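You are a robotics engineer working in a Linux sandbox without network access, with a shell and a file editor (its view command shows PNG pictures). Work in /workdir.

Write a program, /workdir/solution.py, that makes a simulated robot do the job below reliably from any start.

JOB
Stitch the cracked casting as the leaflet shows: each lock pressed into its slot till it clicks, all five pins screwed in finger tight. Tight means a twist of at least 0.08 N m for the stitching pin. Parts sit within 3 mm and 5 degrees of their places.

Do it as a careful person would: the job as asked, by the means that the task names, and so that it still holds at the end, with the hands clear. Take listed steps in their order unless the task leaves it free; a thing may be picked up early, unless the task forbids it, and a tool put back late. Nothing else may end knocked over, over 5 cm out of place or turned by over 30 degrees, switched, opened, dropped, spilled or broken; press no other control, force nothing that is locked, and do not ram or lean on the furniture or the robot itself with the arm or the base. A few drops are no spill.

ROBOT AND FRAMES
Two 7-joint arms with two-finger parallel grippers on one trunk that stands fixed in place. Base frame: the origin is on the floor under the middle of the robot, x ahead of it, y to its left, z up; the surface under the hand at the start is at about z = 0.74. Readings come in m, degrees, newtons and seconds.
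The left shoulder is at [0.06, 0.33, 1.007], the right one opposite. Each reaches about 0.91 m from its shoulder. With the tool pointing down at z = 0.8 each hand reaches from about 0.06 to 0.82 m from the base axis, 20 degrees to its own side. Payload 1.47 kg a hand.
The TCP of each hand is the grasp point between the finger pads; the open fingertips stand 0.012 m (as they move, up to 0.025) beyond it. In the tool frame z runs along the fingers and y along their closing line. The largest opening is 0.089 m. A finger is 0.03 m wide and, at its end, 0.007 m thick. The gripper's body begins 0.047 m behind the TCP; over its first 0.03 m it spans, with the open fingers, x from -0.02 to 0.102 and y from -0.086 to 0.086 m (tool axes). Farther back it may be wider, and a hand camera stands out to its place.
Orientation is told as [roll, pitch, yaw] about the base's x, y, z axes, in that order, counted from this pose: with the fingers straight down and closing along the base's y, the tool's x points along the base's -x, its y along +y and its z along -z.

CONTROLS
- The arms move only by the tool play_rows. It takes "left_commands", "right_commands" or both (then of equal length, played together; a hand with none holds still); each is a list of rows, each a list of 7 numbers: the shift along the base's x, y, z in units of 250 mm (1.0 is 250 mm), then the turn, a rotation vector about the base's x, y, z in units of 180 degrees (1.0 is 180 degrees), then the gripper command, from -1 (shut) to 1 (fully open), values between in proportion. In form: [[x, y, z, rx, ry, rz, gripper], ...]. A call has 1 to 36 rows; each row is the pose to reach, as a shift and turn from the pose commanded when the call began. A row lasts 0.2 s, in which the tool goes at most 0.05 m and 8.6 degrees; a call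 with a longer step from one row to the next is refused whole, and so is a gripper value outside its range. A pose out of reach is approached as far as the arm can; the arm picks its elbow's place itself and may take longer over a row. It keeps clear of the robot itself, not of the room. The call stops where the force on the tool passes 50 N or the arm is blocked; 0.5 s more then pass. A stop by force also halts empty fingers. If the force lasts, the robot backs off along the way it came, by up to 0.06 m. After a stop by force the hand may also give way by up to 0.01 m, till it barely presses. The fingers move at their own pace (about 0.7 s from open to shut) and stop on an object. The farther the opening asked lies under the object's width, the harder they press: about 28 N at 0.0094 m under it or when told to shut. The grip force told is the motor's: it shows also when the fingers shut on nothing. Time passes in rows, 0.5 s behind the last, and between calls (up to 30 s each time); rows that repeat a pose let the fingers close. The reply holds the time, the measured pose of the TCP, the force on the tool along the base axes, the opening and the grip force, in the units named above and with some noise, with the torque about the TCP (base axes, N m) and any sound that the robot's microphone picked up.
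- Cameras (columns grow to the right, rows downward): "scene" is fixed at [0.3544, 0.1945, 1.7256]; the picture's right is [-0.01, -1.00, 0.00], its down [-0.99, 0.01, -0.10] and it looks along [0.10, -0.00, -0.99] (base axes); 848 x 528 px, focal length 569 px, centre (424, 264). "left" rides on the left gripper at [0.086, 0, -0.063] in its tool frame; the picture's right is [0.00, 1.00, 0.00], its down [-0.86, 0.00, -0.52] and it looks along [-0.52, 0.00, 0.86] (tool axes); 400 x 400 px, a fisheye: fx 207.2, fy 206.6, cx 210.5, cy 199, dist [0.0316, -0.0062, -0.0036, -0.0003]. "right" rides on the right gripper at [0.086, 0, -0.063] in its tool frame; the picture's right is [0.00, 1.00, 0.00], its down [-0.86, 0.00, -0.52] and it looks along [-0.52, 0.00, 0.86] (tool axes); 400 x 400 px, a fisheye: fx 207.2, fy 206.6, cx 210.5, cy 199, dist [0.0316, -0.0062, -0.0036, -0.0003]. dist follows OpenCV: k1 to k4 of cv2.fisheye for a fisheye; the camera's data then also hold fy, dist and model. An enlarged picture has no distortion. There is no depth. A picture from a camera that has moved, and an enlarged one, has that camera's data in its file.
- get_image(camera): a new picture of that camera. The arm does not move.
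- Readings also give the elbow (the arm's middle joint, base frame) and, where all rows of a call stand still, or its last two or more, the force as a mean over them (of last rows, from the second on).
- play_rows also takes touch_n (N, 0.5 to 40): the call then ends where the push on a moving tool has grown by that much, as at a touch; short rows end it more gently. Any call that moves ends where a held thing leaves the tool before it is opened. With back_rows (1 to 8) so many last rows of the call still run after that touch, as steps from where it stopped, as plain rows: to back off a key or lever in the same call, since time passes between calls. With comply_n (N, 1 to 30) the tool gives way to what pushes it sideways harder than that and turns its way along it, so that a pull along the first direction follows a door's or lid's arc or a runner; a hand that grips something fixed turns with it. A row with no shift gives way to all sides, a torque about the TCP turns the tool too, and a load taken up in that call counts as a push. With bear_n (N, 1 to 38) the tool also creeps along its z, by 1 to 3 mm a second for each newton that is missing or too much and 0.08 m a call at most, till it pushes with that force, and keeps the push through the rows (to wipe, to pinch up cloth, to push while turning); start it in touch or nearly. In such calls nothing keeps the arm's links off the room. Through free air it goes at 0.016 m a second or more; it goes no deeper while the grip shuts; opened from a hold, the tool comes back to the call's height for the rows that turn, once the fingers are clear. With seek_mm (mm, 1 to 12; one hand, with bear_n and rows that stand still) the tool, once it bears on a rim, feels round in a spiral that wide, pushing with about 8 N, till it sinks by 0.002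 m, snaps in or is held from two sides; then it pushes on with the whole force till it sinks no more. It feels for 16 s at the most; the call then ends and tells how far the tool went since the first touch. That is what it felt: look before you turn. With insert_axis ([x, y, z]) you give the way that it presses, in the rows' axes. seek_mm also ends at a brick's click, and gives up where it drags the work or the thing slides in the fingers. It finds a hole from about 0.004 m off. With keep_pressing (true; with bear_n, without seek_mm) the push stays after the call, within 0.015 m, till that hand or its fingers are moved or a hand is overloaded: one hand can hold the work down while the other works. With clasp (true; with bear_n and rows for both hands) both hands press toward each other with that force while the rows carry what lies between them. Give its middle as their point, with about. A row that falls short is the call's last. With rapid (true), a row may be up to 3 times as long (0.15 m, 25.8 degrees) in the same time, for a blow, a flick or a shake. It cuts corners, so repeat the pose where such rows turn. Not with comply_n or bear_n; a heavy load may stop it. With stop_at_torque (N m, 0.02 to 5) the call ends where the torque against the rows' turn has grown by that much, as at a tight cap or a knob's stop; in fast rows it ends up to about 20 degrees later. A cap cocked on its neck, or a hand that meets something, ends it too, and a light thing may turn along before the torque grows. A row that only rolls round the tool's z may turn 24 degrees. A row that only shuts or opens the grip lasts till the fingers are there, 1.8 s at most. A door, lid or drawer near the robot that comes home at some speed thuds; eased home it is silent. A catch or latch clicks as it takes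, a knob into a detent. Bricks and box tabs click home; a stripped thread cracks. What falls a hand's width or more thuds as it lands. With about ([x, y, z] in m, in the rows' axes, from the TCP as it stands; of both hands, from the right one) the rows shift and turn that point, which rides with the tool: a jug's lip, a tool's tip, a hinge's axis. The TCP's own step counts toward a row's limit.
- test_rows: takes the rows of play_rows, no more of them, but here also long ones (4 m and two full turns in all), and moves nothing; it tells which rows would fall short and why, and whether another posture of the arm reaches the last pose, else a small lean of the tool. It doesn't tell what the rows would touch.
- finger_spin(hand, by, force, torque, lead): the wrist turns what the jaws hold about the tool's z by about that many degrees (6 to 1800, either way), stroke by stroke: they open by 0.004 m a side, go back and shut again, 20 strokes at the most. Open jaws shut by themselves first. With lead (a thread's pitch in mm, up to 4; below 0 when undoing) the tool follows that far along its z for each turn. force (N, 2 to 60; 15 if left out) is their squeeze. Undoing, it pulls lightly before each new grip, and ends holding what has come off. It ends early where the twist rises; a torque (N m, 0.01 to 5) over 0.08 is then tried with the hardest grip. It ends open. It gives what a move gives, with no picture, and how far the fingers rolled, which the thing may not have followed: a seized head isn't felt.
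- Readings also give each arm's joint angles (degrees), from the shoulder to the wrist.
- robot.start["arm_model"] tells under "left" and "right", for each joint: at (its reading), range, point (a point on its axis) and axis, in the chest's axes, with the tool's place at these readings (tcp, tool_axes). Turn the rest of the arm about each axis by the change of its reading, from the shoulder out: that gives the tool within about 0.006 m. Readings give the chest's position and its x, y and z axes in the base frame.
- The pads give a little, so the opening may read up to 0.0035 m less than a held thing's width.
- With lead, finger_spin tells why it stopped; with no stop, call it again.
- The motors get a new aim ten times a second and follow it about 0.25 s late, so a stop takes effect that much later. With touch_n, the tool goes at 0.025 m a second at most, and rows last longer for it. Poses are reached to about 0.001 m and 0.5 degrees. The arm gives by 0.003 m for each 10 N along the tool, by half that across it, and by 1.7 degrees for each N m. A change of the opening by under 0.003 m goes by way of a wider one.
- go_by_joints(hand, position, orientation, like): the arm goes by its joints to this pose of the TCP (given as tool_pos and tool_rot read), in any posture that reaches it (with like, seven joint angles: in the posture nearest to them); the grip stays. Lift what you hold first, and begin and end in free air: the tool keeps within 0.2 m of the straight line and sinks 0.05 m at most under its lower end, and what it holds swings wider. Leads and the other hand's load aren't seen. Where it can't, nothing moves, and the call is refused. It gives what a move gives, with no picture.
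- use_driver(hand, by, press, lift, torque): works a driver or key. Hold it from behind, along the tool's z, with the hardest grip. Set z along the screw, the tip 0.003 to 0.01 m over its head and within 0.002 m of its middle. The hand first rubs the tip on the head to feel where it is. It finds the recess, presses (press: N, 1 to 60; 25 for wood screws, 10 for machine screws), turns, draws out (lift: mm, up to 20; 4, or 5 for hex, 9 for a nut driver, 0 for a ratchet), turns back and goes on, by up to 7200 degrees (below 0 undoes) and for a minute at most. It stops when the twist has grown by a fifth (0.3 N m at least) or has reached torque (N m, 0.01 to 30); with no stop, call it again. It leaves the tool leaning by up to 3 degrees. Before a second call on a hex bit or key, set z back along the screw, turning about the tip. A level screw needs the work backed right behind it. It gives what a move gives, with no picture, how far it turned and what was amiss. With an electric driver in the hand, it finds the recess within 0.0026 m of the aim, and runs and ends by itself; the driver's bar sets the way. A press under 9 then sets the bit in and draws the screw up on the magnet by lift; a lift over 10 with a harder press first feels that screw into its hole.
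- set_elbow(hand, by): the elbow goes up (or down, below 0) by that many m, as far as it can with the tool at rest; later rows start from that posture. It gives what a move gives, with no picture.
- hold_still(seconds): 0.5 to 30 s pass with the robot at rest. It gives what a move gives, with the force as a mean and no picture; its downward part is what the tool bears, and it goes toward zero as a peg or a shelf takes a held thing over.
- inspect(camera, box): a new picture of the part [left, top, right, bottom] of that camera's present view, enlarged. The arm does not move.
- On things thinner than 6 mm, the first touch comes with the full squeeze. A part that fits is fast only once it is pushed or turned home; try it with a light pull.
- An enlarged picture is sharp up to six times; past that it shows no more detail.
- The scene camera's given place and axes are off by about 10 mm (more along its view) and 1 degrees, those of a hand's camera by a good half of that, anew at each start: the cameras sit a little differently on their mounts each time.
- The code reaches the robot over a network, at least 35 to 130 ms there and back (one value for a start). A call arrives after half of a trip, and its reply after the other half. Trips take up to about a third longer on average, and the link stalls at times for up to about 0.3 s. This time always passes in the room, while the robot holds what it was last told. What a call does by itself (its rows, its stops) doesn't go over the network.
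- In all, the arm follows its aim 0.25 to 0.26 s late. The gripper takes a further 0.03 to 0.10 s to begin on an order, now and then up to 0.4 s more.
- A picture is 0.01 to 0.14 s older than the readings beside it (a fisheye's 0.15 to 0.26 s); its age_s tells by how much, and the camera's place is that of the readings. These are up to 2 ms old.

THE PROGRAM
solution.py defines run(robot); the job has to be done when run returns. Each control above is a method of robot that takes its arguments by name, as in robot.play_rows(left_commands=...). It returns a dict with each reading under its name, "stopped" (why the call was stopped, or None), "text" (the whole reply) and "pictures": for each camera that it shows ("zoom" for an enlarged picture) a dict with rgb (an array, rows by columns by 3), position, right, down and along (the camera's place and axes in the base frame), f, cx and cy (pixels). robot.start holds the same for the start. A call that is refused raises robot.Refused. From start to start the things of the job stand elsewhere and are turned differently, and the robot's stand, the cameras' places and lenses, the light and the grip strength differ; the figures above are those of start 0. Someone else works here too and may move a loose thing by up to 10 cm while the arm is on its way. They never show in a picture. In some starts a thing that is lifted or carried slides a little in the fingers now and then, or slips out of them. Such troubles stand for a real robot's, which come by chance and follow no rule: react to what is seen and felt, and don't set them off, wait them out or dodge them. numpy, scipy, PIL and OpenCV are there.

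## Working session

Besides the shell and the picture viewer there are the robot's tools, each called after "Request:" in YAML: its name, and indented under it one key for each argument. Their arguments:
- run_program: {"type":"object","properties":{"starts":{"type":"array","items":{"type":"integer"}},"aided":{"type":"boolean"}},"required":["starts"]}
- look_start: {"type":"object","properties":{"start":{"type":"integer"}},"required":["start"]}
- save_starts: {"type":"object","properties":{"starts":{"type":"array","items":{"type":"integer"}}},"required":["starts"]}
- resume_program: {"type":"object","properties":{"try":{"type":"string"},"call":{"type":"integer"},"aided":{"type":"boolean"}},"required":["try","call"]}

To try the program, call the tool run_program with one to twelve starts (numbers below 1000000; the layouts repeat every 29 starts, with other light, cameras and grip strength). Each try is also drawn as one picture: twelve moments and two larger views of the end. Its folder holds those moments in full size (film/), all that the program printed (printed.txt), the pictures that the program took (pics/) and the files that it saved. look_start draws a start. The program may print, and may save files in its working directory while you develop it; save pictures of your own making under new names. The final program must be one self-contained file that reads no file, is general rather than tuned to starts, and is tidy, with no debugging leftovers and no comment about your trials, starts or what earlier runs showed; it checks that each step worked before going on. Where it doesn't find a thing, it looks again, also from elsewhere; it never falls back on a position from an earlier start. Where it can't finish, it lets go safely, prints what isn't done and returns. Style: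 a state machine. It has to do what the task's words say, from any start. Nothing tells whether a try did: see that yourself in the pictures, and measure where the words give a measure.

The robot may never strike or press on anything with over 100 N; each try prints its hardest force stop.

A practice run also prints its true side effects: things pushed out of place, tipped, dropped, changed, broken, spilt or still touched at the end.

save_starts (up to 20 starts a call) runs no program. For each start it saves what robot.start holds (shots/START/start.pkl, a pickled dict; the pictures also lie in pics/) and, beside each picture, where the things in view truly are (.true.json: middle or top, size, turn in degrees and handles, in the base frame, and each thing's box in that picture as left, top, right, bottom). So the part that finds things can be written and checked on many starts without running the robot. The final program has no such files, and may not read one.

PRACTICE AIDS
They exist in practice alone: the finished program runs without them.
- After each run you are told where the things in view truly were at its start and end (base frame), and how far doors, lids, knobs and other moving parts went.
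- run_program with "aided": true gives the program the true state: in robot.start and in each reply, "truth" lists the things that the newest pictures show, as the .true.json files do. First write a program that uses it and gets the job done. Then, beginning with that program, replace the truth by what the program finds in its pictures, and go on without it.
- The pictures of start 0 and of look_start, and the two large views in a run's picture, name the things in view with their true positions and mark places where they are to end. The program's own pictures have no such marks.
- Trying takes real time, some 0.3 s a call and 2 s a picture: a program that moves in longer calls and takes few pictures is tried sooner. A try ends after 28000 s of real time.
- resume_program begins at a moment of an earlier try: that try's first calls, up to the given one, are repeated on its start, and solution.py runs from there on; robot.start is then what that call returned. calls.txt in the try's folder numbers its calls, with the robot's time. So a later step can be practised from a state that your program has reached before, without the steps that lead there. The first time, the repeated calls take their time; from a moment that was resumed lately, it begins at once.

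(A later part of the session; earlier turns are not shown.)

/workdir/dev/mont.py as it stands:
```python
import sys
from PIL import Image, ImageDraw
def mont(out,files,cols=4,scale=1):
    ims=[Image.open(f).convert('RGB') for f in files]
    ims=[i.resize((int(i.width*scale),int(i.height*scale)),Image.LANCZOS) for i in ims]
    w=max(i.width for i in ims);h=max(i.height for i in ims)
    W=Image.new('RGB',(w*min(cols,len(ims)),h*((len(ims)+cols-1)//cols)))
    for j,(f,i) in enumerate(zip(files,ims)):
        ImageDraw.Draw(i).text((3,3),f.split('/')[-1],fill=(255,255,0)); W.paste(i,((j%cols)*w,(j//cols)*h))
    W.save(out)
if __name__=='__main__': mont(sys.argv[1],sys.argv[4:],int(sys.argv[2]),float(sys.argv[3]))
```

Request:
run_program:
  starts: [27,9,1,5]
  aided: true

```text
start 27: the program ran to its end; ended at 112 s after 79 calls; force stops 0; side effects: none; picture: runs/009_start27/film.png
truly, at the start (base frame, m): medium stitching lock middle [0.372, 0.19, 0.748], turned -82.0 degrees; long stitching lock middle [0.612, 0.41, 0.748], turned -163.0 degrees; long stitching lock middle [0.638, 0.223, 0.748], turned -171.0 degrees; medium stitching lock middle [0.682, 0.388, 0.748], turned -97.0 degrees; short stitching lock middle [0.651, 0.143, 0.748], turned -179.0 degrees; short stitching lock middle [0.47, 0.347, 0.748], turned 172.0 degrees; stitching pin middle [0.373, -0.033, 0.759], turned 7.0 degrees; stitching pin middle [0.423, 0.13, 0.759], turned 69.0 degrees; stitching pin middle [0.516, -0.068, 0.758], turned 115.0 degrees; stitching pin middle [0.659, -0.114, 0.759], turned -32.0 degrees; stitching pin middle [0.659, -0.006, 0.759], turned -160.0 degrees; pin rack middle [0.503, -0.11, 0.749], turned -110.0 degrees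; cracked casting middle [0.532, 0.12, 0.753], turned -90.0 degrees; brass wire wheel middle [0.482, -0.297, 0.747], turned -39.0 degrees; brass wire wheel middle [0.377, -0.297, 0.747], turned -56.0 degrees; steel wire wheel middle [0.482, -0.391, 0.747], turned -90.0 degrees
truly, at the end (base frame, m): medium stitching lock middle [0.372, 0.19, 0.748], turned -82.0 degrees; long stitching lock middle [0.612, 0.41, 0.748], turned -163.0 degrees; long stitching lock middle [0.638, 0.223, 0.748], turned -171.0 degrees; medium stitching lock middle [0.682, 0.388, 0.748], turned -97.0 degrees; short stitching lock middle [0.651, 0.143, 0.748], turned -179.0 degrees; short stitching lock middle [0.47, 0.347, 0.748], turned 172.0 degrees; stitching pin middle [0.423, 0.13, 0.759], turned 69.0 degrees; stitching pin middle [0.516, -0.068, 0.758], turned 115.0 degrees; stitching pin middle [0.659, -0.114, 0.759], turned -32.0 degrees; stitching pin middle [0.659, -0.006, 0.759], turned -160.0 degrees; pin rack middle [0.503, -0.11, 0.749], turned -110.0 degrees; leaflet middle [0.786, 0.12, 0.873], turned -90.0 degrees; cracked casting middle [0.532, 0.12, 0.753], turned -90.0 degrees; brass wire wheel middle [0.482, -0.297, 0.747], turned -39.0 degrees; wooden caddy middle [0.317, 0.725, 0.762], turned -90.0 degrees; brass wire wheel middle [0.377, -0.297, 0.747], turned -56.0 degrees
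63]
J left [0.56, 0.2, 0.99] -90 0 [49.2, 10.0, -37.5, 103.3, 6.6, 68.9, 99.8] [0.1446, 0.2811, 1.2873]
J left [0.532, 0.12, 0.866] -90 0 [56.1, 18.4, -34.4, 114.7, 13.4, 50.8, 104.5] [0.1597, 0.2369, 1.2727]
J left [0.532, 0.12, 0.866] 180 0 [42.8, 16.5, -20.0, 114.6, 7.0, 50.0, 19.1] [0.168, 0.2568, 1.2721]
J left [0.498, 0.12, 0.86] 180 20 [51.5, 3.6, -24.5, 138.7, -21.2, 21.4, 45.7] [0.1161, 0.2907, 1.2971]
J left [0.532, 0.12, 0.866] 90 0 [37.8, 15.9, -14.6, 114.9, 5.1, 49.6, -69.6] [0.1701, 0.2599, 1.2753]
J left [0.566, 0.12, 0.86] 180 -20 [37.7, 39.2, -25.1, 81.0, 20.7, 83.3, 9.0] [0.2488, 0.2117, 1.2045]
J left [0.372, 0.19, 0.87] 188 0 [49.4, -18.2, -25.5, 151.1, -10.8, 45.8, 40.6] [0.0475, 0.3817, 1.2975]
J left [0.581, 0.429, 0.87] -32 -25 [32.5, 16.0, -49.3, 125.3, 53.4, 37.8, 92.8] [0.1763, 0.3037, 1.2771]
J left [0.615, 0.251, 0.87] -50 -25 [41.5, 19.9, -40.0, 118.4, 51.9, 39.6, 95.3] [0.1845, 0.2645, 1.2716]
J left [0.652, 0.408, 0.87] -35 -25 [27.0, 28.4, -43.7, 109.4, 56.8, 45.0, 94.7] [0.2299, 0.2831, 1.2461]
J left [0.632, 0.173, 0.87] -58 -25 [44.5, 25.1, -36.8, 111.2, 52.7, 41.5, 96.4] [0.1968, 0.2406, 1.2513]
J left [0.47, 0.347, 0.87] 262 0 [45.7, -4.7, -47.9, 137.8, -4.9, 45.3, 83.5] [0.0965, 0.3491, 1.303]
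J left [0.423, 0.13, 0.87] 121 0 [69.7, -3.3, -40.7, 137.0, -2.9, 45.4, -27.8] [0.1004, 0.3164, 1.299]
J left [0.33, 0.5, 1.05] -90 0 [9.8, -38.4, -30.6, 131.5, -18.8, 83.0, 77.4] [-0.0822, 0.38, 1.2636]
J right [0.56, -0.17, 0.99] 90 0 [13.3, 9.8, 4.8, 101.2, -0.6, 69.1, 108.2] [0.1558, -0.3017, 1.2873]
J right [0.56, 0.05, 0.99] 90 0 [30.6, 32.8, 10.2, 68.5, -5.7, 79.3, 130.3] [0.229, -0.2193, 1.2286]
J right [0.532, 0.12, 0.866] -90 0 [20.6, 47.5, 36.3, 72.5, -28.1, 68.9, -32.0] [0.278, -0.215, 1.1733]
J right [0.532, 0.12, 0.866] 180 0 [29.3, 43.6, 21.5, 73.5, -15.9, 65.9, 51.7] [0.2574, -0.1974, 1.1861]
J right [0.498, 0.12, 0.86] 180 20 [37.5, 29.5, 13.9, 100.1, -33.3, 42.4, 72.0] [0.2002, -0.2048, 1.2339]
J right [0.532, 0.12, 0.866] 90 0 [39.1, 41.8, 6.7, 74.0, -4.8, 64.5, 136.2] [0.2384, -0.1776, 1.1906]
J right [0.373, -0.033, 0.87] 193 0 [21.1, 0.5, 22.5, 133.8, -0.2, 45.5, 30.3] [0.0954, -0.2922, 1.301]
J right [0.516, -0.068, 0.87] 180 0 [15.9, 17.3, 15.0, 112.3, -5.5, 51.1, 33.8] [0.1855, -0.2791, 1.2727]
J right [0.641, -0.145, 0.87] 60 -25 [12.5, 23.1, 1.5, 109.2, 31.6, 34.0, 109.6] [0.2207, -0.2927, 1.2545]
J right [0.646, -0.039, 0.87] 68 -25 [17.9, 30.7, 5.5, 97.9, 25.4, 36.6, 115.5] [0.2421, -0.2658, 1.2326]

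start 9: the program ran to its end; ended at 105 s after 71 calls; force stops 0; side effects: none; picture: runs/009_start9/film.png
truly, at the start (base frame, m): medium stitching lock middle [0.497, 0.227, 0.748], turned 150.0 degrees; long stitching lock middle [0.789, 0.406, 0.748], turned 173.0 degrees; long stitching lock middle [0.642, 0.402, 0.748], turned 94.0 degrees; medium stitching lock middle [0.859, 0.379, 0.748], turned -97.0 degrees; short stitching lock middle [0.726, 0.371, 0.748], turned 146.0 degrees; short stitching lock middle [0.591, 0.482, 0.748], turned -101.0 degrees; stitching pin middle [0.562, 0.071, 0.759], turned 120.0 degrees; stitching pin middle [0.806, 0.094, 0.759], turned 153.0 degrees; stitching pin middle [0.583, 0.133, 0.759], turned -141.0 degrees; stitching pin middle [0.6, -0.098, 0.76], turned -57.0 degrees; stitching pin middle [0.528, 0.114, 0.759], turned 165.0 degrees; brass wire wheel middle [0.527, -0.297, 0.747], turned -56.0 degrees; pin rack middle [0.691, -0.119, 0.749], turned -92.0 degrees
truly, at the end (base frame, m): medium stitching lock middle [0.497, 0.227, 0.748], turned 150.0 degrees; long stitching lock middle [0.789, 0.406, 0.748], turned 173.0 degrees; long stitching lock middle [0.642, 0.402, 0.748], turned 94.0 degrees; medium stitching lock middle [0.859, 0.379, 0.748], turned -97.0 degrees; short stitching lock middle [0.726, 0.371, 0.748], turned 146.0 degrees; short stitching lock middle [0.591, 0.482, 0.748], turned -101.0 degrees; stitching pin middle [0.562, 0.071, 0.759], turned 120.0 degrees; stitching pin middle [0.806, 0.094, 0.759], turned 153.0 degrees; stitching pin middle [0.583, 0.133, 0.759], turned -141.0 degrees; stitching pin middle [0.6, -0.098, 0.76], turned -57.0 degrees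; stitching pin middle [0.528, 0.114, 0.759], turned 165.0 degrees; pin rack middle [0.691, -0.119, 0.749], turned -92.0 degrees; brass wire wheel middle [0.632, -0.297, 0.747], turned -39.0 degrees; brass wire wheel middle [0.527, -0.297, 0.747], turned -56.0 degrees; cracked casting middle [0.682, 0.12, 0.753], turned -90.0 degrees; steel wire wheel middle [0.632, -0.391, 0.747], turned -90.0 degrees
J right [0.33, -0.5, 1.05] 90 0 [-34.6, -31.2, 1.6, 131.9, 1.1, 79.2, 56.6] [-0.0267, -0.2672, 1.286]
J left [0.56, 0.45, 0.99] -90 0 [-75.9, 19.8, 71.3, 103.0, -19.6, 71.6, 91.0] [0.1354, 0.4263, 1.2757]
J left [0.56, 0.2, 0.99] -90 0 [-47.4, 21.0, 71.4, 102.1, -20.8, 72.2, 119.4] [0.1815, 0.3854, 1.2748]
J left [0.682, 0.12, 0.866] -90 0 [-10.8, 53.1, 49.4, 70.5, -39.2, 73.3, 127.5] [0.3164, 0.3351, 1.1571]
J left [0.682, 0.12, 0.866] 180 0 [-15.6, 59.1, 61.4, 69.8, -50.3, 77.9, 41.7] [0.3258, 0.3546, 1.1344]
J left [0.648, 0.12, 0.86] 180 20 [-29.9, 45.5, 63.1, 103.3, -66.5, 50.6, 62.1] [0.2798, 0.4027, 1.1956]
J left [0.682, 0.12, 0.866] 90 0 [-17.7, 64.6, 70.3, 68.5, -59.1, 82.9, -45.9] [0.3347, 0.3647, 1.1156]
J left [0.497, 0.227, 0.87] 240 0 [-64.3, 21.8, 80.8, 128.2, -27.9, 51.9, 94.1] [0.1559, 0.4129, 1.2743]
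J left [0.759, 0.426, 0.87] -34 -25 [-43.0, 49.5, 43.5, 82.5, -19.5, 41.1, 142.8] [0.2656, 0.472, 1.1677]
J left [0.642, 0.402, 0.87] 184 0 [-54.3, 48.7, 65.1, 92.3, -46.6, 70.3, 24.5] [0.2353, 0.4948, 1.1817]
J left [0.83, 0.4, 0.87] -36 -25 [-27.8, 64.6, 41.2, 50.9, -21.9, 54.6, 140.8] [0.3242, 0.43, 1.0967]
J left [0.726, 0.371, 0.87] 236 0 [-30.1, 54.8, 47.8, 65.5, -39.0, 74.8, 70.3] [0.3031, 0.4259, 1.1479]
J left [0.591, 0.482, 0.87] 169 0 [-71.4, 44.2, 69.5, 103.1, -45.6, 66.3, 2.5] [0.1756, 0.5191, 1.2038]
J left [0.562, 0.071, 0.87] 123 0 [-27.3, 49.6, 72.2, 98.8, -50.3, 70.6, 0.7] [0.2925, 0.3951, 1.1834]
J left [0.787, 0.124, 0.87] -58 -25 [-10.7, 59.9, 41.5, 60.8, -20.9, 50.7, 141.2] [0.3347, 0.3468, 1.1201]
J left [0.583, 0.133, 0.87] 129 0 [-33.9, 47.9, 71.1, 100.2, -48.9, 69.2, 0.5] [0.2783, 0.4171, 1.1932]
J left [0.528, 0.114, 0.87] 125 0 [-39.8, 44.5, 77.6, 111.4, -48.6, 66.5, 2.6] [0.2559, 0.4248, 1.2074]
J left [0.33, 0.5, 1.05] -90 0 [-145.2, 50.7, 135.9, 129.4, -32.7, 91.7, 92.3] [-0.0832, 0.4799, 1.2214]
J right [0.56, -0.17, 0.99] 90 0 [-15.1, 11.8, 36.5, 101.6, -7.5, 69.0, 113.6] [0.1646, -0.3252, 1.2855]
J right [0.56, 0.05, 0.99] 90 0 [14.0, 36.9, 36.9, 68.0, -21.4, 81.5, 138.4] [0.2541, -0.2471, 1.2138]
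J right [0.648, 0.12, 0.86] 180 20 [20.2, 56.5, 37.5, 62.9, -51.7, 60.0, 63.5] [0.299, -0.2041, 1.1327]
J right [0.6, -0.098, 0.87] 173 0 [-16.7, 39.3, 51.2, 94.3, -33.8, 62.9, 50.9] [0.2745, -0.3522, 1.2128]

start 1: the program ran to its end; ended at 99 s after 71 calls; force stops 0; side effects: none; picture: runs/009_start1/film.png
truly, at the start (base frame, m): medium stitching lock middle [0.659, 0.564, 0.748], turned -76.0 degrees; long stitching lock middle [0.61, 0.409, 0.748], turned 37.0 degrees; long stitching lock middle [0.764, 0.345, 0.748], turned -173.0 degrees; medium stitching lock middle [0.592, 0.492, 0.748], turned 84.0 degrees; short stitching lock middle [0.519, 0.373, 0.748], turned -81.0 degrees; short stitching lock middle [0.475, 0.318, 0.748], turned 113.0 degrees; stitching pin middle [0.523, 0.245, 0.759], turned 68.0 degrees; stitching pin middle [0.765, -0.059, 0.759], turned -83.0 degrees; stitching pin middle [0.527, 0.135, 0.759], turned 99.0 degrees; stitching pin middle [0.749, 0.113, 0.759], turned 156.0 degrees; stitching pin middle [0.51, -0.055, 0.759], turned -27.0 degrees; brass wire wheel middle [0.477, -0.197, 0.747], turned -56.0 degrees; pin rack middle [0.642, -0.015, 0.749], turned -90.0 degrees; cracked casting middle [0.632, 0.22, 0.753], turned -90.0 degrees; brass wire wheel middle [0.582, -0.197, 0.747], turned -39.0 degrees
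truly, at the end (base frame, m): medium stitching lock middle [0.659, 0.564, 0.748], turned -76.0 degrees; long stitching lock middle [0.61, 0.409, 0.748], turned 37.0 degrees; long stitching lock middle [0.764, 0.345, 0.748], turned -173.0 degrees; medium stitching lock middle [0.592, 0.492, 0.748], turned 84.0 degrees; short stitching lock middle [0.519, 0.373, 0.748], turned -81.0 degrees; short stitching lock middle [0.475, 0.318, 0.748], turned 113.0 degrees; stitching pin middle [0.523, 0.245, 0.759], turned 68.0 degrees; stitching pin middle [0.765, -0.059, 0.759], turned -83.0 degrees; stitching pin middle [0.527, 0.135, 0.759], turned 99.0 degrees; stitching pin middle [0.749, 0.113, 0.759], turned 156.0 degrees; stitching pin middle [0.51, -0.055, 0.759], turned -27.0 degrees; pin rack middle [0.642, -0.015, 0.749], turned -90.0 degrees; brass wire wheel middle [0.477, -0.197, 0.747], turned -56.0 degrees; brass wire wheel middle [0.582, -0.197, 0.747], turned -39.0 degrees; red nylon wheel middle [0.477, -0.291, 0.747], turned -22.0 degrees; steel wire wheel middle [0.582, -0.291, 0.747], turned -90.0 degrees
J right [0.33, -0.5, 1.05] 90 0 [-28.6, -31.2, -3.1, 132.2, -1.5, 79.0, 59.0] [-0.034, -0.2815, 1.2831]
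J left [0.56, 0.45, 0.99] -90 0 [-53.4, 10.4, 43.4, 103.7, -7.8, 69.0, 82.5] [0.1408, 0.3826, 1.2878]
J left [0.56, 0.2, 0.99] -90 0 [-35.4, 14.2, 55.5, 102.4, -12.4, 70.0, 113.6] [0.1658, 0.3526, 1.2848]
J left [0.632, 0.22, 0.866] -90 0 [-25.5, 35.7, 45.0, 96.1, -28.3, 60.5, 118.6] [0.2578, 0.3827, 1.2246]
J left [0.632, 0.22, 0.866] 180 0 [-34.4, 43.7, 59.5, 94.7, -40.9, 66.0, 35.8] [0.2661, 0.4184, 1.1969]
J left [0.598, 0.22, 0.86] 180 20 [-48.2, 28.0, 63.0, 122.9, -54.8, 34.3, 51.7] [0.2009, 0.418, 1.2554]
J left [0.632, 0.22, 0.866] 90 0 [-40.4, 53.2, 71.4, 93.8, -52.4, 72.9, -48.5] [0.2775, 0.4539, 1.1672]
J left [0.666, 0.22, 0.86] 180 -20 [-7.3, 65.5, 46.3, 41.7, -33.8, 102.4, 21.9] [0.3423, 0.3292, 1.0969]
J left [0.659, 0.564, 0.87] 194 0 [-53.5, 50.4, 50.7, 75.2, -38.7, 72.1, 12.2] [0.2396, 0.5088, 1.1688]
J left [0.61, 0.409, 0.87] 127 0 [-62.6, 44.8, 68.9, 102.0, -45.9, 66.7, -32.0] [0.2051, 0.5019, 1.1999]
J left [0.736, 0.367, 0.87] -39 -25 [-36.5, 40.9, 36.7, 91.7, -7.3, 36.8, 136.2] [0.2588, 0.4382, 1.2003]
J left [0.592, 0.492, 0.87] 174 0 [-68.1, 40.2, 63.3, 102.2, -40.4, 63.5, 3.1] [0.1836, 0.5037, 1.2182]
J left [0.519, 0.373, 0.87] 189 0 [-79.3, 24.3, 77.8, 125.9, -30.2, 52.8, 25.8] [0.1333, 0.4501, 1.2712]
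J left [0.475, 0.318, 0.87] 203 0 [-94.7, 16.6, 97.6, 136.2, -22.5, 48.0, 41.6] [0.1063, 0.4097, 1.2886]
J left [0.523, 0.245, 0.87] 140 0 [-62.0, 29.3, 77.9, 123.0, -35.1, 56.0, -4.4] [0.18, 0.4397, 1.2577]
J left [0.527, 0.135, 0.87] 127 0 [-41.1, 34.8, 72.1, 114.8, -38.9, 60.0, -3.2] [0.2271, 0.4112, 1.2373]
J left [0.73, 0.143, 0.87] -57 -25 [-15.0, 44.0, 35.1, 86.2, -7.9, 38.4, 136.4] [0.2934, 0.3576, 1.1882]
J left [0.33, 0.5, 1.05] -90 0 [-55.8, -33.8, 17.5, 131.7, 9.9, 81.0, 47.5] [0.0049, 0.217, 1.2785]
J right [0.56, -0.17, 0.99] 90 0 [-9.6, 10.9, 29.9, 100.8, -5.7, 69.8, 111.6] [0.162, -0.3208, 1.2875]
J right [0.56, 0.05, 0.99] 90 0 [18.0, 36.1, 30.1, 66.8, -17.4, 81.4, 135.8] [0.2527, -0.2399, 1.2176]
J right [0.748, -0.09, 0.87] 61 -25 [-5.5, 49.0, 30.4, 74.9, -5.6, 43.1, 134.9] [0.3108, -0.3291, 1.1671]
J right [0.51, -0.055, 0.87] 181 0 [-19.5, 28.7, 57.5, 110.7, -29.0, 56.5, 50.0] [0.2319, -0.3449, 1.2526]

start 5: the program ran to its end; ended at 113 s after 78 calls; force stops 0; side effects: none; picture: runs/009_start5/film.png
truly, at the start (base frame, m): medium stitching lock middle [0.475, 0.387, 0.748], turned -48.0 degrees; long stitching lock middle [0.71, 0.315, 0.748], turned 152.0 degrees; long stitching lock middle [0.623, 0.272, 0.748], turned -81.0 degrees; medium stitching lock middle [0.569, 0.311, 0.748], turned -105.0 degrees; short stitching lock middle [0.6, 0.374, 0.748], turned -22.0 degrees; short stitching lock middle [0.475, 0.249, 0.748], turned 178.0 degrees; stitching pin middle [0.759, -0.176, 0.759], turned -2.0 degrees; stitching pin middle [0.812, -0.245, 0.759], turned 156.0 degrees; stitching pin middle [0.53, -0.174, 0.759], turned 2.0 degrees; stitching pin middle [0.474, -0.107, 0.759], turned -74.0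 degrees; stitching pin middle [0.763, -0.143, 0.759], turned 144.0 degrees; brush head gearbox middle [0.55, -0.685, 0.81], turned -90.0 degrees; steel wire wheel middle [0.477, -0.535, 0.747], turned -73.0 degrees; red nylon wheel middle [0.582, -0.535, 0.747], turned -5.0 degrees; red nylon wheel middle [0.477, -0.441, 0.747], turned -22.0 degrees; spacer collar middle [0.512, -0.82, 0.747], turned -21.0 degrees
truly, at the end (base frame, m): medium stitching lock middle [0.475, 0.387, 0.748], turned -48.0 degrees; long stitching lock middle [0.71, 0.315, 0.748], turned 152.0 degrees; long stitching lock middle [0.623, 0.272, 0.748], turned -81.0 degrees; medium stitching lock middle [0.569, 0.311, 0.748], turned -105.0 degrees; short stitching lock middle [0.6, 0.374, 0.748], turned -22.0 degrees; short stitching lock middle [0.475, 0.249, 0.748], turned 178.0 degrees; stitching pin middle [0.759, -0.176, 0.759], turned -2.0 degrees; stitching pin middle [0.812, -0.245, 0.759], turned 156.0 degrees; stitching pin middle [0.53, -0.174, 0.759], turned 2.0 degrees; stitching pin middle [0.474, -0.107, 0.759], turned -74.0 degrees; stitching pin middle [0.763, -0.143, 0.759], turned 144.0 degrees; pin rack middle [0.642, -0.165, 0.749], turned -90.0 degrees; leaflet middle [0.886, 0.07, 0.873], turned -90.0 degrees; cracked casting middle [0.632, 0.07, 0.753], turned -90.0 degrees; steel wire wheel middle [0.582, -0.441, 0.747], turned -90.0 degrees; wooden caddy middle [0.417, 0.675, 0.762], turned -90.0 degrees
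 [-0.0718, -0.3574, 1.2718]
J left [0.56, 0.45, 0.99] -90 0 [1.2, 8.1, -15.8, 103.6, 2.4, 68.8, 74.9] [0.1487, 0.3389, 1.2903]
J left [0.56, 0.2, 0.99] -90 0 [17.1, 8.3, -2.7, 102.8, 0.4, 69.0, 104.3] [0.1507, 0.3079, 1.2894]
J left [0.632, 0.07, 0.866] -90 0 [24.2, 37.0, 0.3, 82.2, -0.1, 60.9, 114.5] [0.2591, 0.2411, 1.2098]
J left [0.632, 0.07, 0.866] 180 0 [12.7, 37.0, 15.8, 83.0, -10.4, 61.3, 30.5] [0.2678, 0.269, 1.2092]
J left [0.598, 0.07, 0.86] 180 20 [18.7, 21.7, 9.2, 113.7, -25.6, 29.1, 47.5] [0.2045, 0.273, 1.2584]
J left [0.632, 0.07, 0.866] 90 0 [2.1, 40.1, 30.8, 82.5, -21.6, 63.3, -53.4] [0.2858, 0.2966, 1.2039]
J left [0.475, 0.387, 0.87] 222 0 [-16.6, -2.0, 8.8, 136.5, 0.5, 45.4, 33.7] [0.1009, 0.3325, 1.3018]
J left [0.683, 0.339, 0.87] -41 -25 [-10.9, 25.1, 7.0, 106.4, 27.5, 34.0, 112.8] [0.2304, 0.3559, 1.2516]
J left [0.623, 0.272, 0.87] 189 0 [-12.0, 25.3, 20.5, 101.4, -10.6, 55.3, 21.7] [0.2291, 0.3458, 1.2528]
J left [0.569, 0.311, 0.87] 165 0 [-20.2, 15.0, 23.7, 116.6, -7.9, 49.8, -7.3] [0.1824, 0.3539, 1.2784]
J left [0.6, 0.374, 0.87] 248 0 [-14.9, 20.0, 11.1, 108.1, -4.5, 52.3, 66.1] [0.2071, 0.3587, 1.2666]
J left [0.475, 0.249, 0.87] 88 0 [-17.1, -1.4, 28.1, 135.8, 0.8, 45.2, -81.5] [0.1025, 0.3176, 1.3028]
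J left [0.33, 0.5, 1.05] -90 0 [-65.0, -35.6, 24.1, 132.0, 14.1, 81.3, 43.0] [0.0266, 0.2026, 1.2741]
J right [0.56, -0.17, 0.99] 90 0 [18.5, 10.0, -0.9, 101.0, 0.4, 68.9, 107.5] [0.1592, -0.3017, 1.2839]
J right [0.56, 0.05, 0.99] 90 0 [33.6, 32.0, 5.3, 69.5, -2.7, 78.4, 128.8] [0.223, -0.2172, 1.2283]
J right [0.632, 0.07, 0.866] -90 0 [22.6, 59.1, 28.8, 47.9, -25.0, 77.9, -45.8] [0.3047, -0.2024, 1.1187]
J right [0.632, 0.07, 0.866] 180 0 [28.3, 56.3, 14.4, 49.7, -12.2, 75.2, 39.6] [0.2932, -0.1891, 1.1273]
J right [0.598, 0.07, 0.86] 180 20 [33.6, 35.4, 7.5, 90.8, -25.8, 41.1, 56.7] [0.2315, -0.2064, 1.2159]
J right [0.632, 0.07, 0.866] 90 0 [35.0, 55.8, -0.1, 49.4, 0.1, 74.8, 124.8] [0.2822, -0.1734, 1.1258]
J right [0.737, -0.204, 0.87] 52 -25 [6.0, 37.4, 0.7, 86.8, 26.7, 41.2, 116.0] [0.2812, -0.3025, 1.2088]
J right [0.787, -0.271, 0.87] 46 -25 [1.9, 45.7, -2.1, 72.8, 26.8, 46.8, 118.2] [0.3062, -0.3228, 1.176]
J right [0.53, -0.174, 0.87] 168 0 [3.2, 12.0, 15.7, 119.7, -4.0, 48.9, 32.8] [0.1692, -0.308, 1.2846]
J right [0.474, -0.107, 0.87] 178 0 [8.5, 8.0, 20.4, 124.9, -3.9, 47.3, 33.2] [0.1441, -0.2997, 1.289]
J right [0.742, -0.172, 0.87] 55 -25 [6.8, 39.1, 2.9, 84.0, 24.0, 41.8, 118.2] [0.2828, -0.3033, 1.2017]
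```

```bash
cd /workdir; ls runs; cut -c1-250 runs/*_start27/printed.txt
```

```text
003_start3
004_start0
005_start0
006_start0
007_start0
008_start0
009_start1
009_start27
009_start5
009_start9
J right [0.33, -0.5, 1.05] 90 0 [-3.1, -34.3, -21.9, 131.6, -12.1, 81.1, 70.5] [-0.0645, -0.3415, 1.275]
J left [0.56, 0.45, 0.99] -90 0 [33.1, 11.9, -50.9, 103.4, 9.9, 69.5, 69.3] [0.1604, 0.3133, 1.2863]
J left [0.56, 0.2, 0.99] -90 0 [49.2, 10.0, -37.5, 103.3, 6.6, 68.9, 99.8] [0.1446, 0.2811, 1.2873]
J left [0.532, 0.12, 0.866] -90 0 [56.1, 18.4, -34.4, 114.7, 13.4, 50.8, 104.5] [0.1597, 0.2369, 1.2727]
J left [0.532, 0.12, 0.866] 180 0 [42.8, 16.5, -20.0, 114.6, 7.0, 50.0, 19.1] [0.168, 0.2568, 1.2721]
J left [0.498, 0.12, 0.86] 180 20 [51.5, 3.6, -24.5, 138.7, -21.2, 21.4, 45.7] [0.1161, 0.2907, 1.2971]
J left [0.532, 0.12, 0.866] 90 0 [37.8, 15.9, -14.6, 114.9, 5.1, 49.6, -69.6] [0.1701, 0.2599, 1.2753]
J left [0.566, 0.12, 0.86] 180 -20 [37.7, 39.2, -25.1, 81.0, 20.7, 83.3, 9.0] [0.2488, 0.2117, 1.2045]
J left [0.372, 0.19, 0.87] 188 0 [49.4, -18.2, -25.5, 151.1, -10.8, 45.8, 40.6] [0.0475, 0.3817, 1.2975]
J left [0.581, 0.429, 0.87] -32 -25 [32.5, 16.0, -49.3, 125.3, 53.4, 37.8, 92.8] [0.1763, 0.3037, 1.2771]
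J left [0.615, 0.251, 0.87] -50 -25 [41.5, 19.9, -40.0, 118.4, 51.9, 39.6, 95.3] [0.1845, 0.2645, 1.2716]
J left [0.652, 0.408, 0.87] -35 -25 [27.0, 28.4, -43.7, 109.4, 56.8, 45.0, 94.7] [0.2299, 0.2831, 1.2461]
J left [0.632, 0.173, 0.87] -58 -25 [44.5, 25.1, -36.8, 111.2, 52.7, 41.5, 96.4] [0.1968, 0.2406, 1.2513]
J left [0.47, 0.347, 0.87] 262 0 [45.7, -4.7, -47.9, 137.8, -4.9, 45.3, 83.5] [0.0965, 0.3491, 1.303]
J left [0.423, 0.13, 0.87] 121 0 [69.7, -3.3, -40.7, 137.0, -2.9, 45.4, -27.8] [0.1004, 0.3164, 1.299]
J left [0.33, 0.5, 1.05] -90 0 [9.8, -38.4, -30.6, 131.5, -18.8, 83.0, 77.4] [-0.0822, 0.38, 1.2636]
J right [0.56, -0.17, 0.99] 90 0 [13.3, 9.8, 4.8, 101.2, -0.6, 69.1, 108.2] [0.1558, -0.3017, 1.2873]
J right [0.56, 0.05, 0.99] 90 0 [30.6, 32.8, 10.2, 68.5, -5.7, 79.3, 130.3] [0.229, -0.2193, 1.2286]
J right [0.532, 0.12, 0.866] -90 0 [20.6, 47.5, 36.3, 72.5, -28.1, 68.9, -32.0] [0.278, -0.215, 1.1733]
J right [0.532, 0.12, 0.866] 180 0 [29.3, 43.6, 21.5, 73.5, -15.9, 65.9, 51.7] [0.2574, -0.1974, 1.1861]
J right [0.498, 0.12, 0.86] 180 20 [37.5, 29.5, 13.9, 100.1, -33.3, 42.4, 72.0] [0.2002, -0.2048, 1.2339]
J right [0.532, 0.12, 0.866] 90 0 [39.1, 41.8, 6.7, 74.0, -4.8, 64.5, 136.2] [0.2384, -0.1776, 1.1906]
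J right [0.373, -0.033, 0.87] 193 0 [21.1, 0.5, 22.5, 133.8, -0.2, 45.5, 30.3] [0.0954, -0.2922, 1.301]
J right [0.516, -0.068, 0.87] 180 0 [15.9, 17.3, 15.0, 112.3, -5.5, 51.1, 33.8] [0.1855, -0.2791, 1.2727]
J right [0.641, -0.145, 0.87] 60 -25 [12.5, 23.1, 1.5, 109.2, 31.6, 34.0, 109.6] [0.2207, -0.2927, 1.2545]
J right [0.646, -0.039, 0.87] 68 -25 [17.9, 30.7, 5.5, 97.9, 25.4, 36.6, 115.5] [0.2421, -0.2658, 1.2326]
```

```bash
cd /workdir; python3 dev/mont.py v/a.png 4 1 runs/009_start27/*survey.png runs/009_start9/*survey.png runs/009_start27/*pin.png runs/009_start9/*pin.png | head; python3 dev/mont.py v/b.png 6 0.7 runs/009_start{27,9,1,5}/*lock.png
```

```text
(no output)
```

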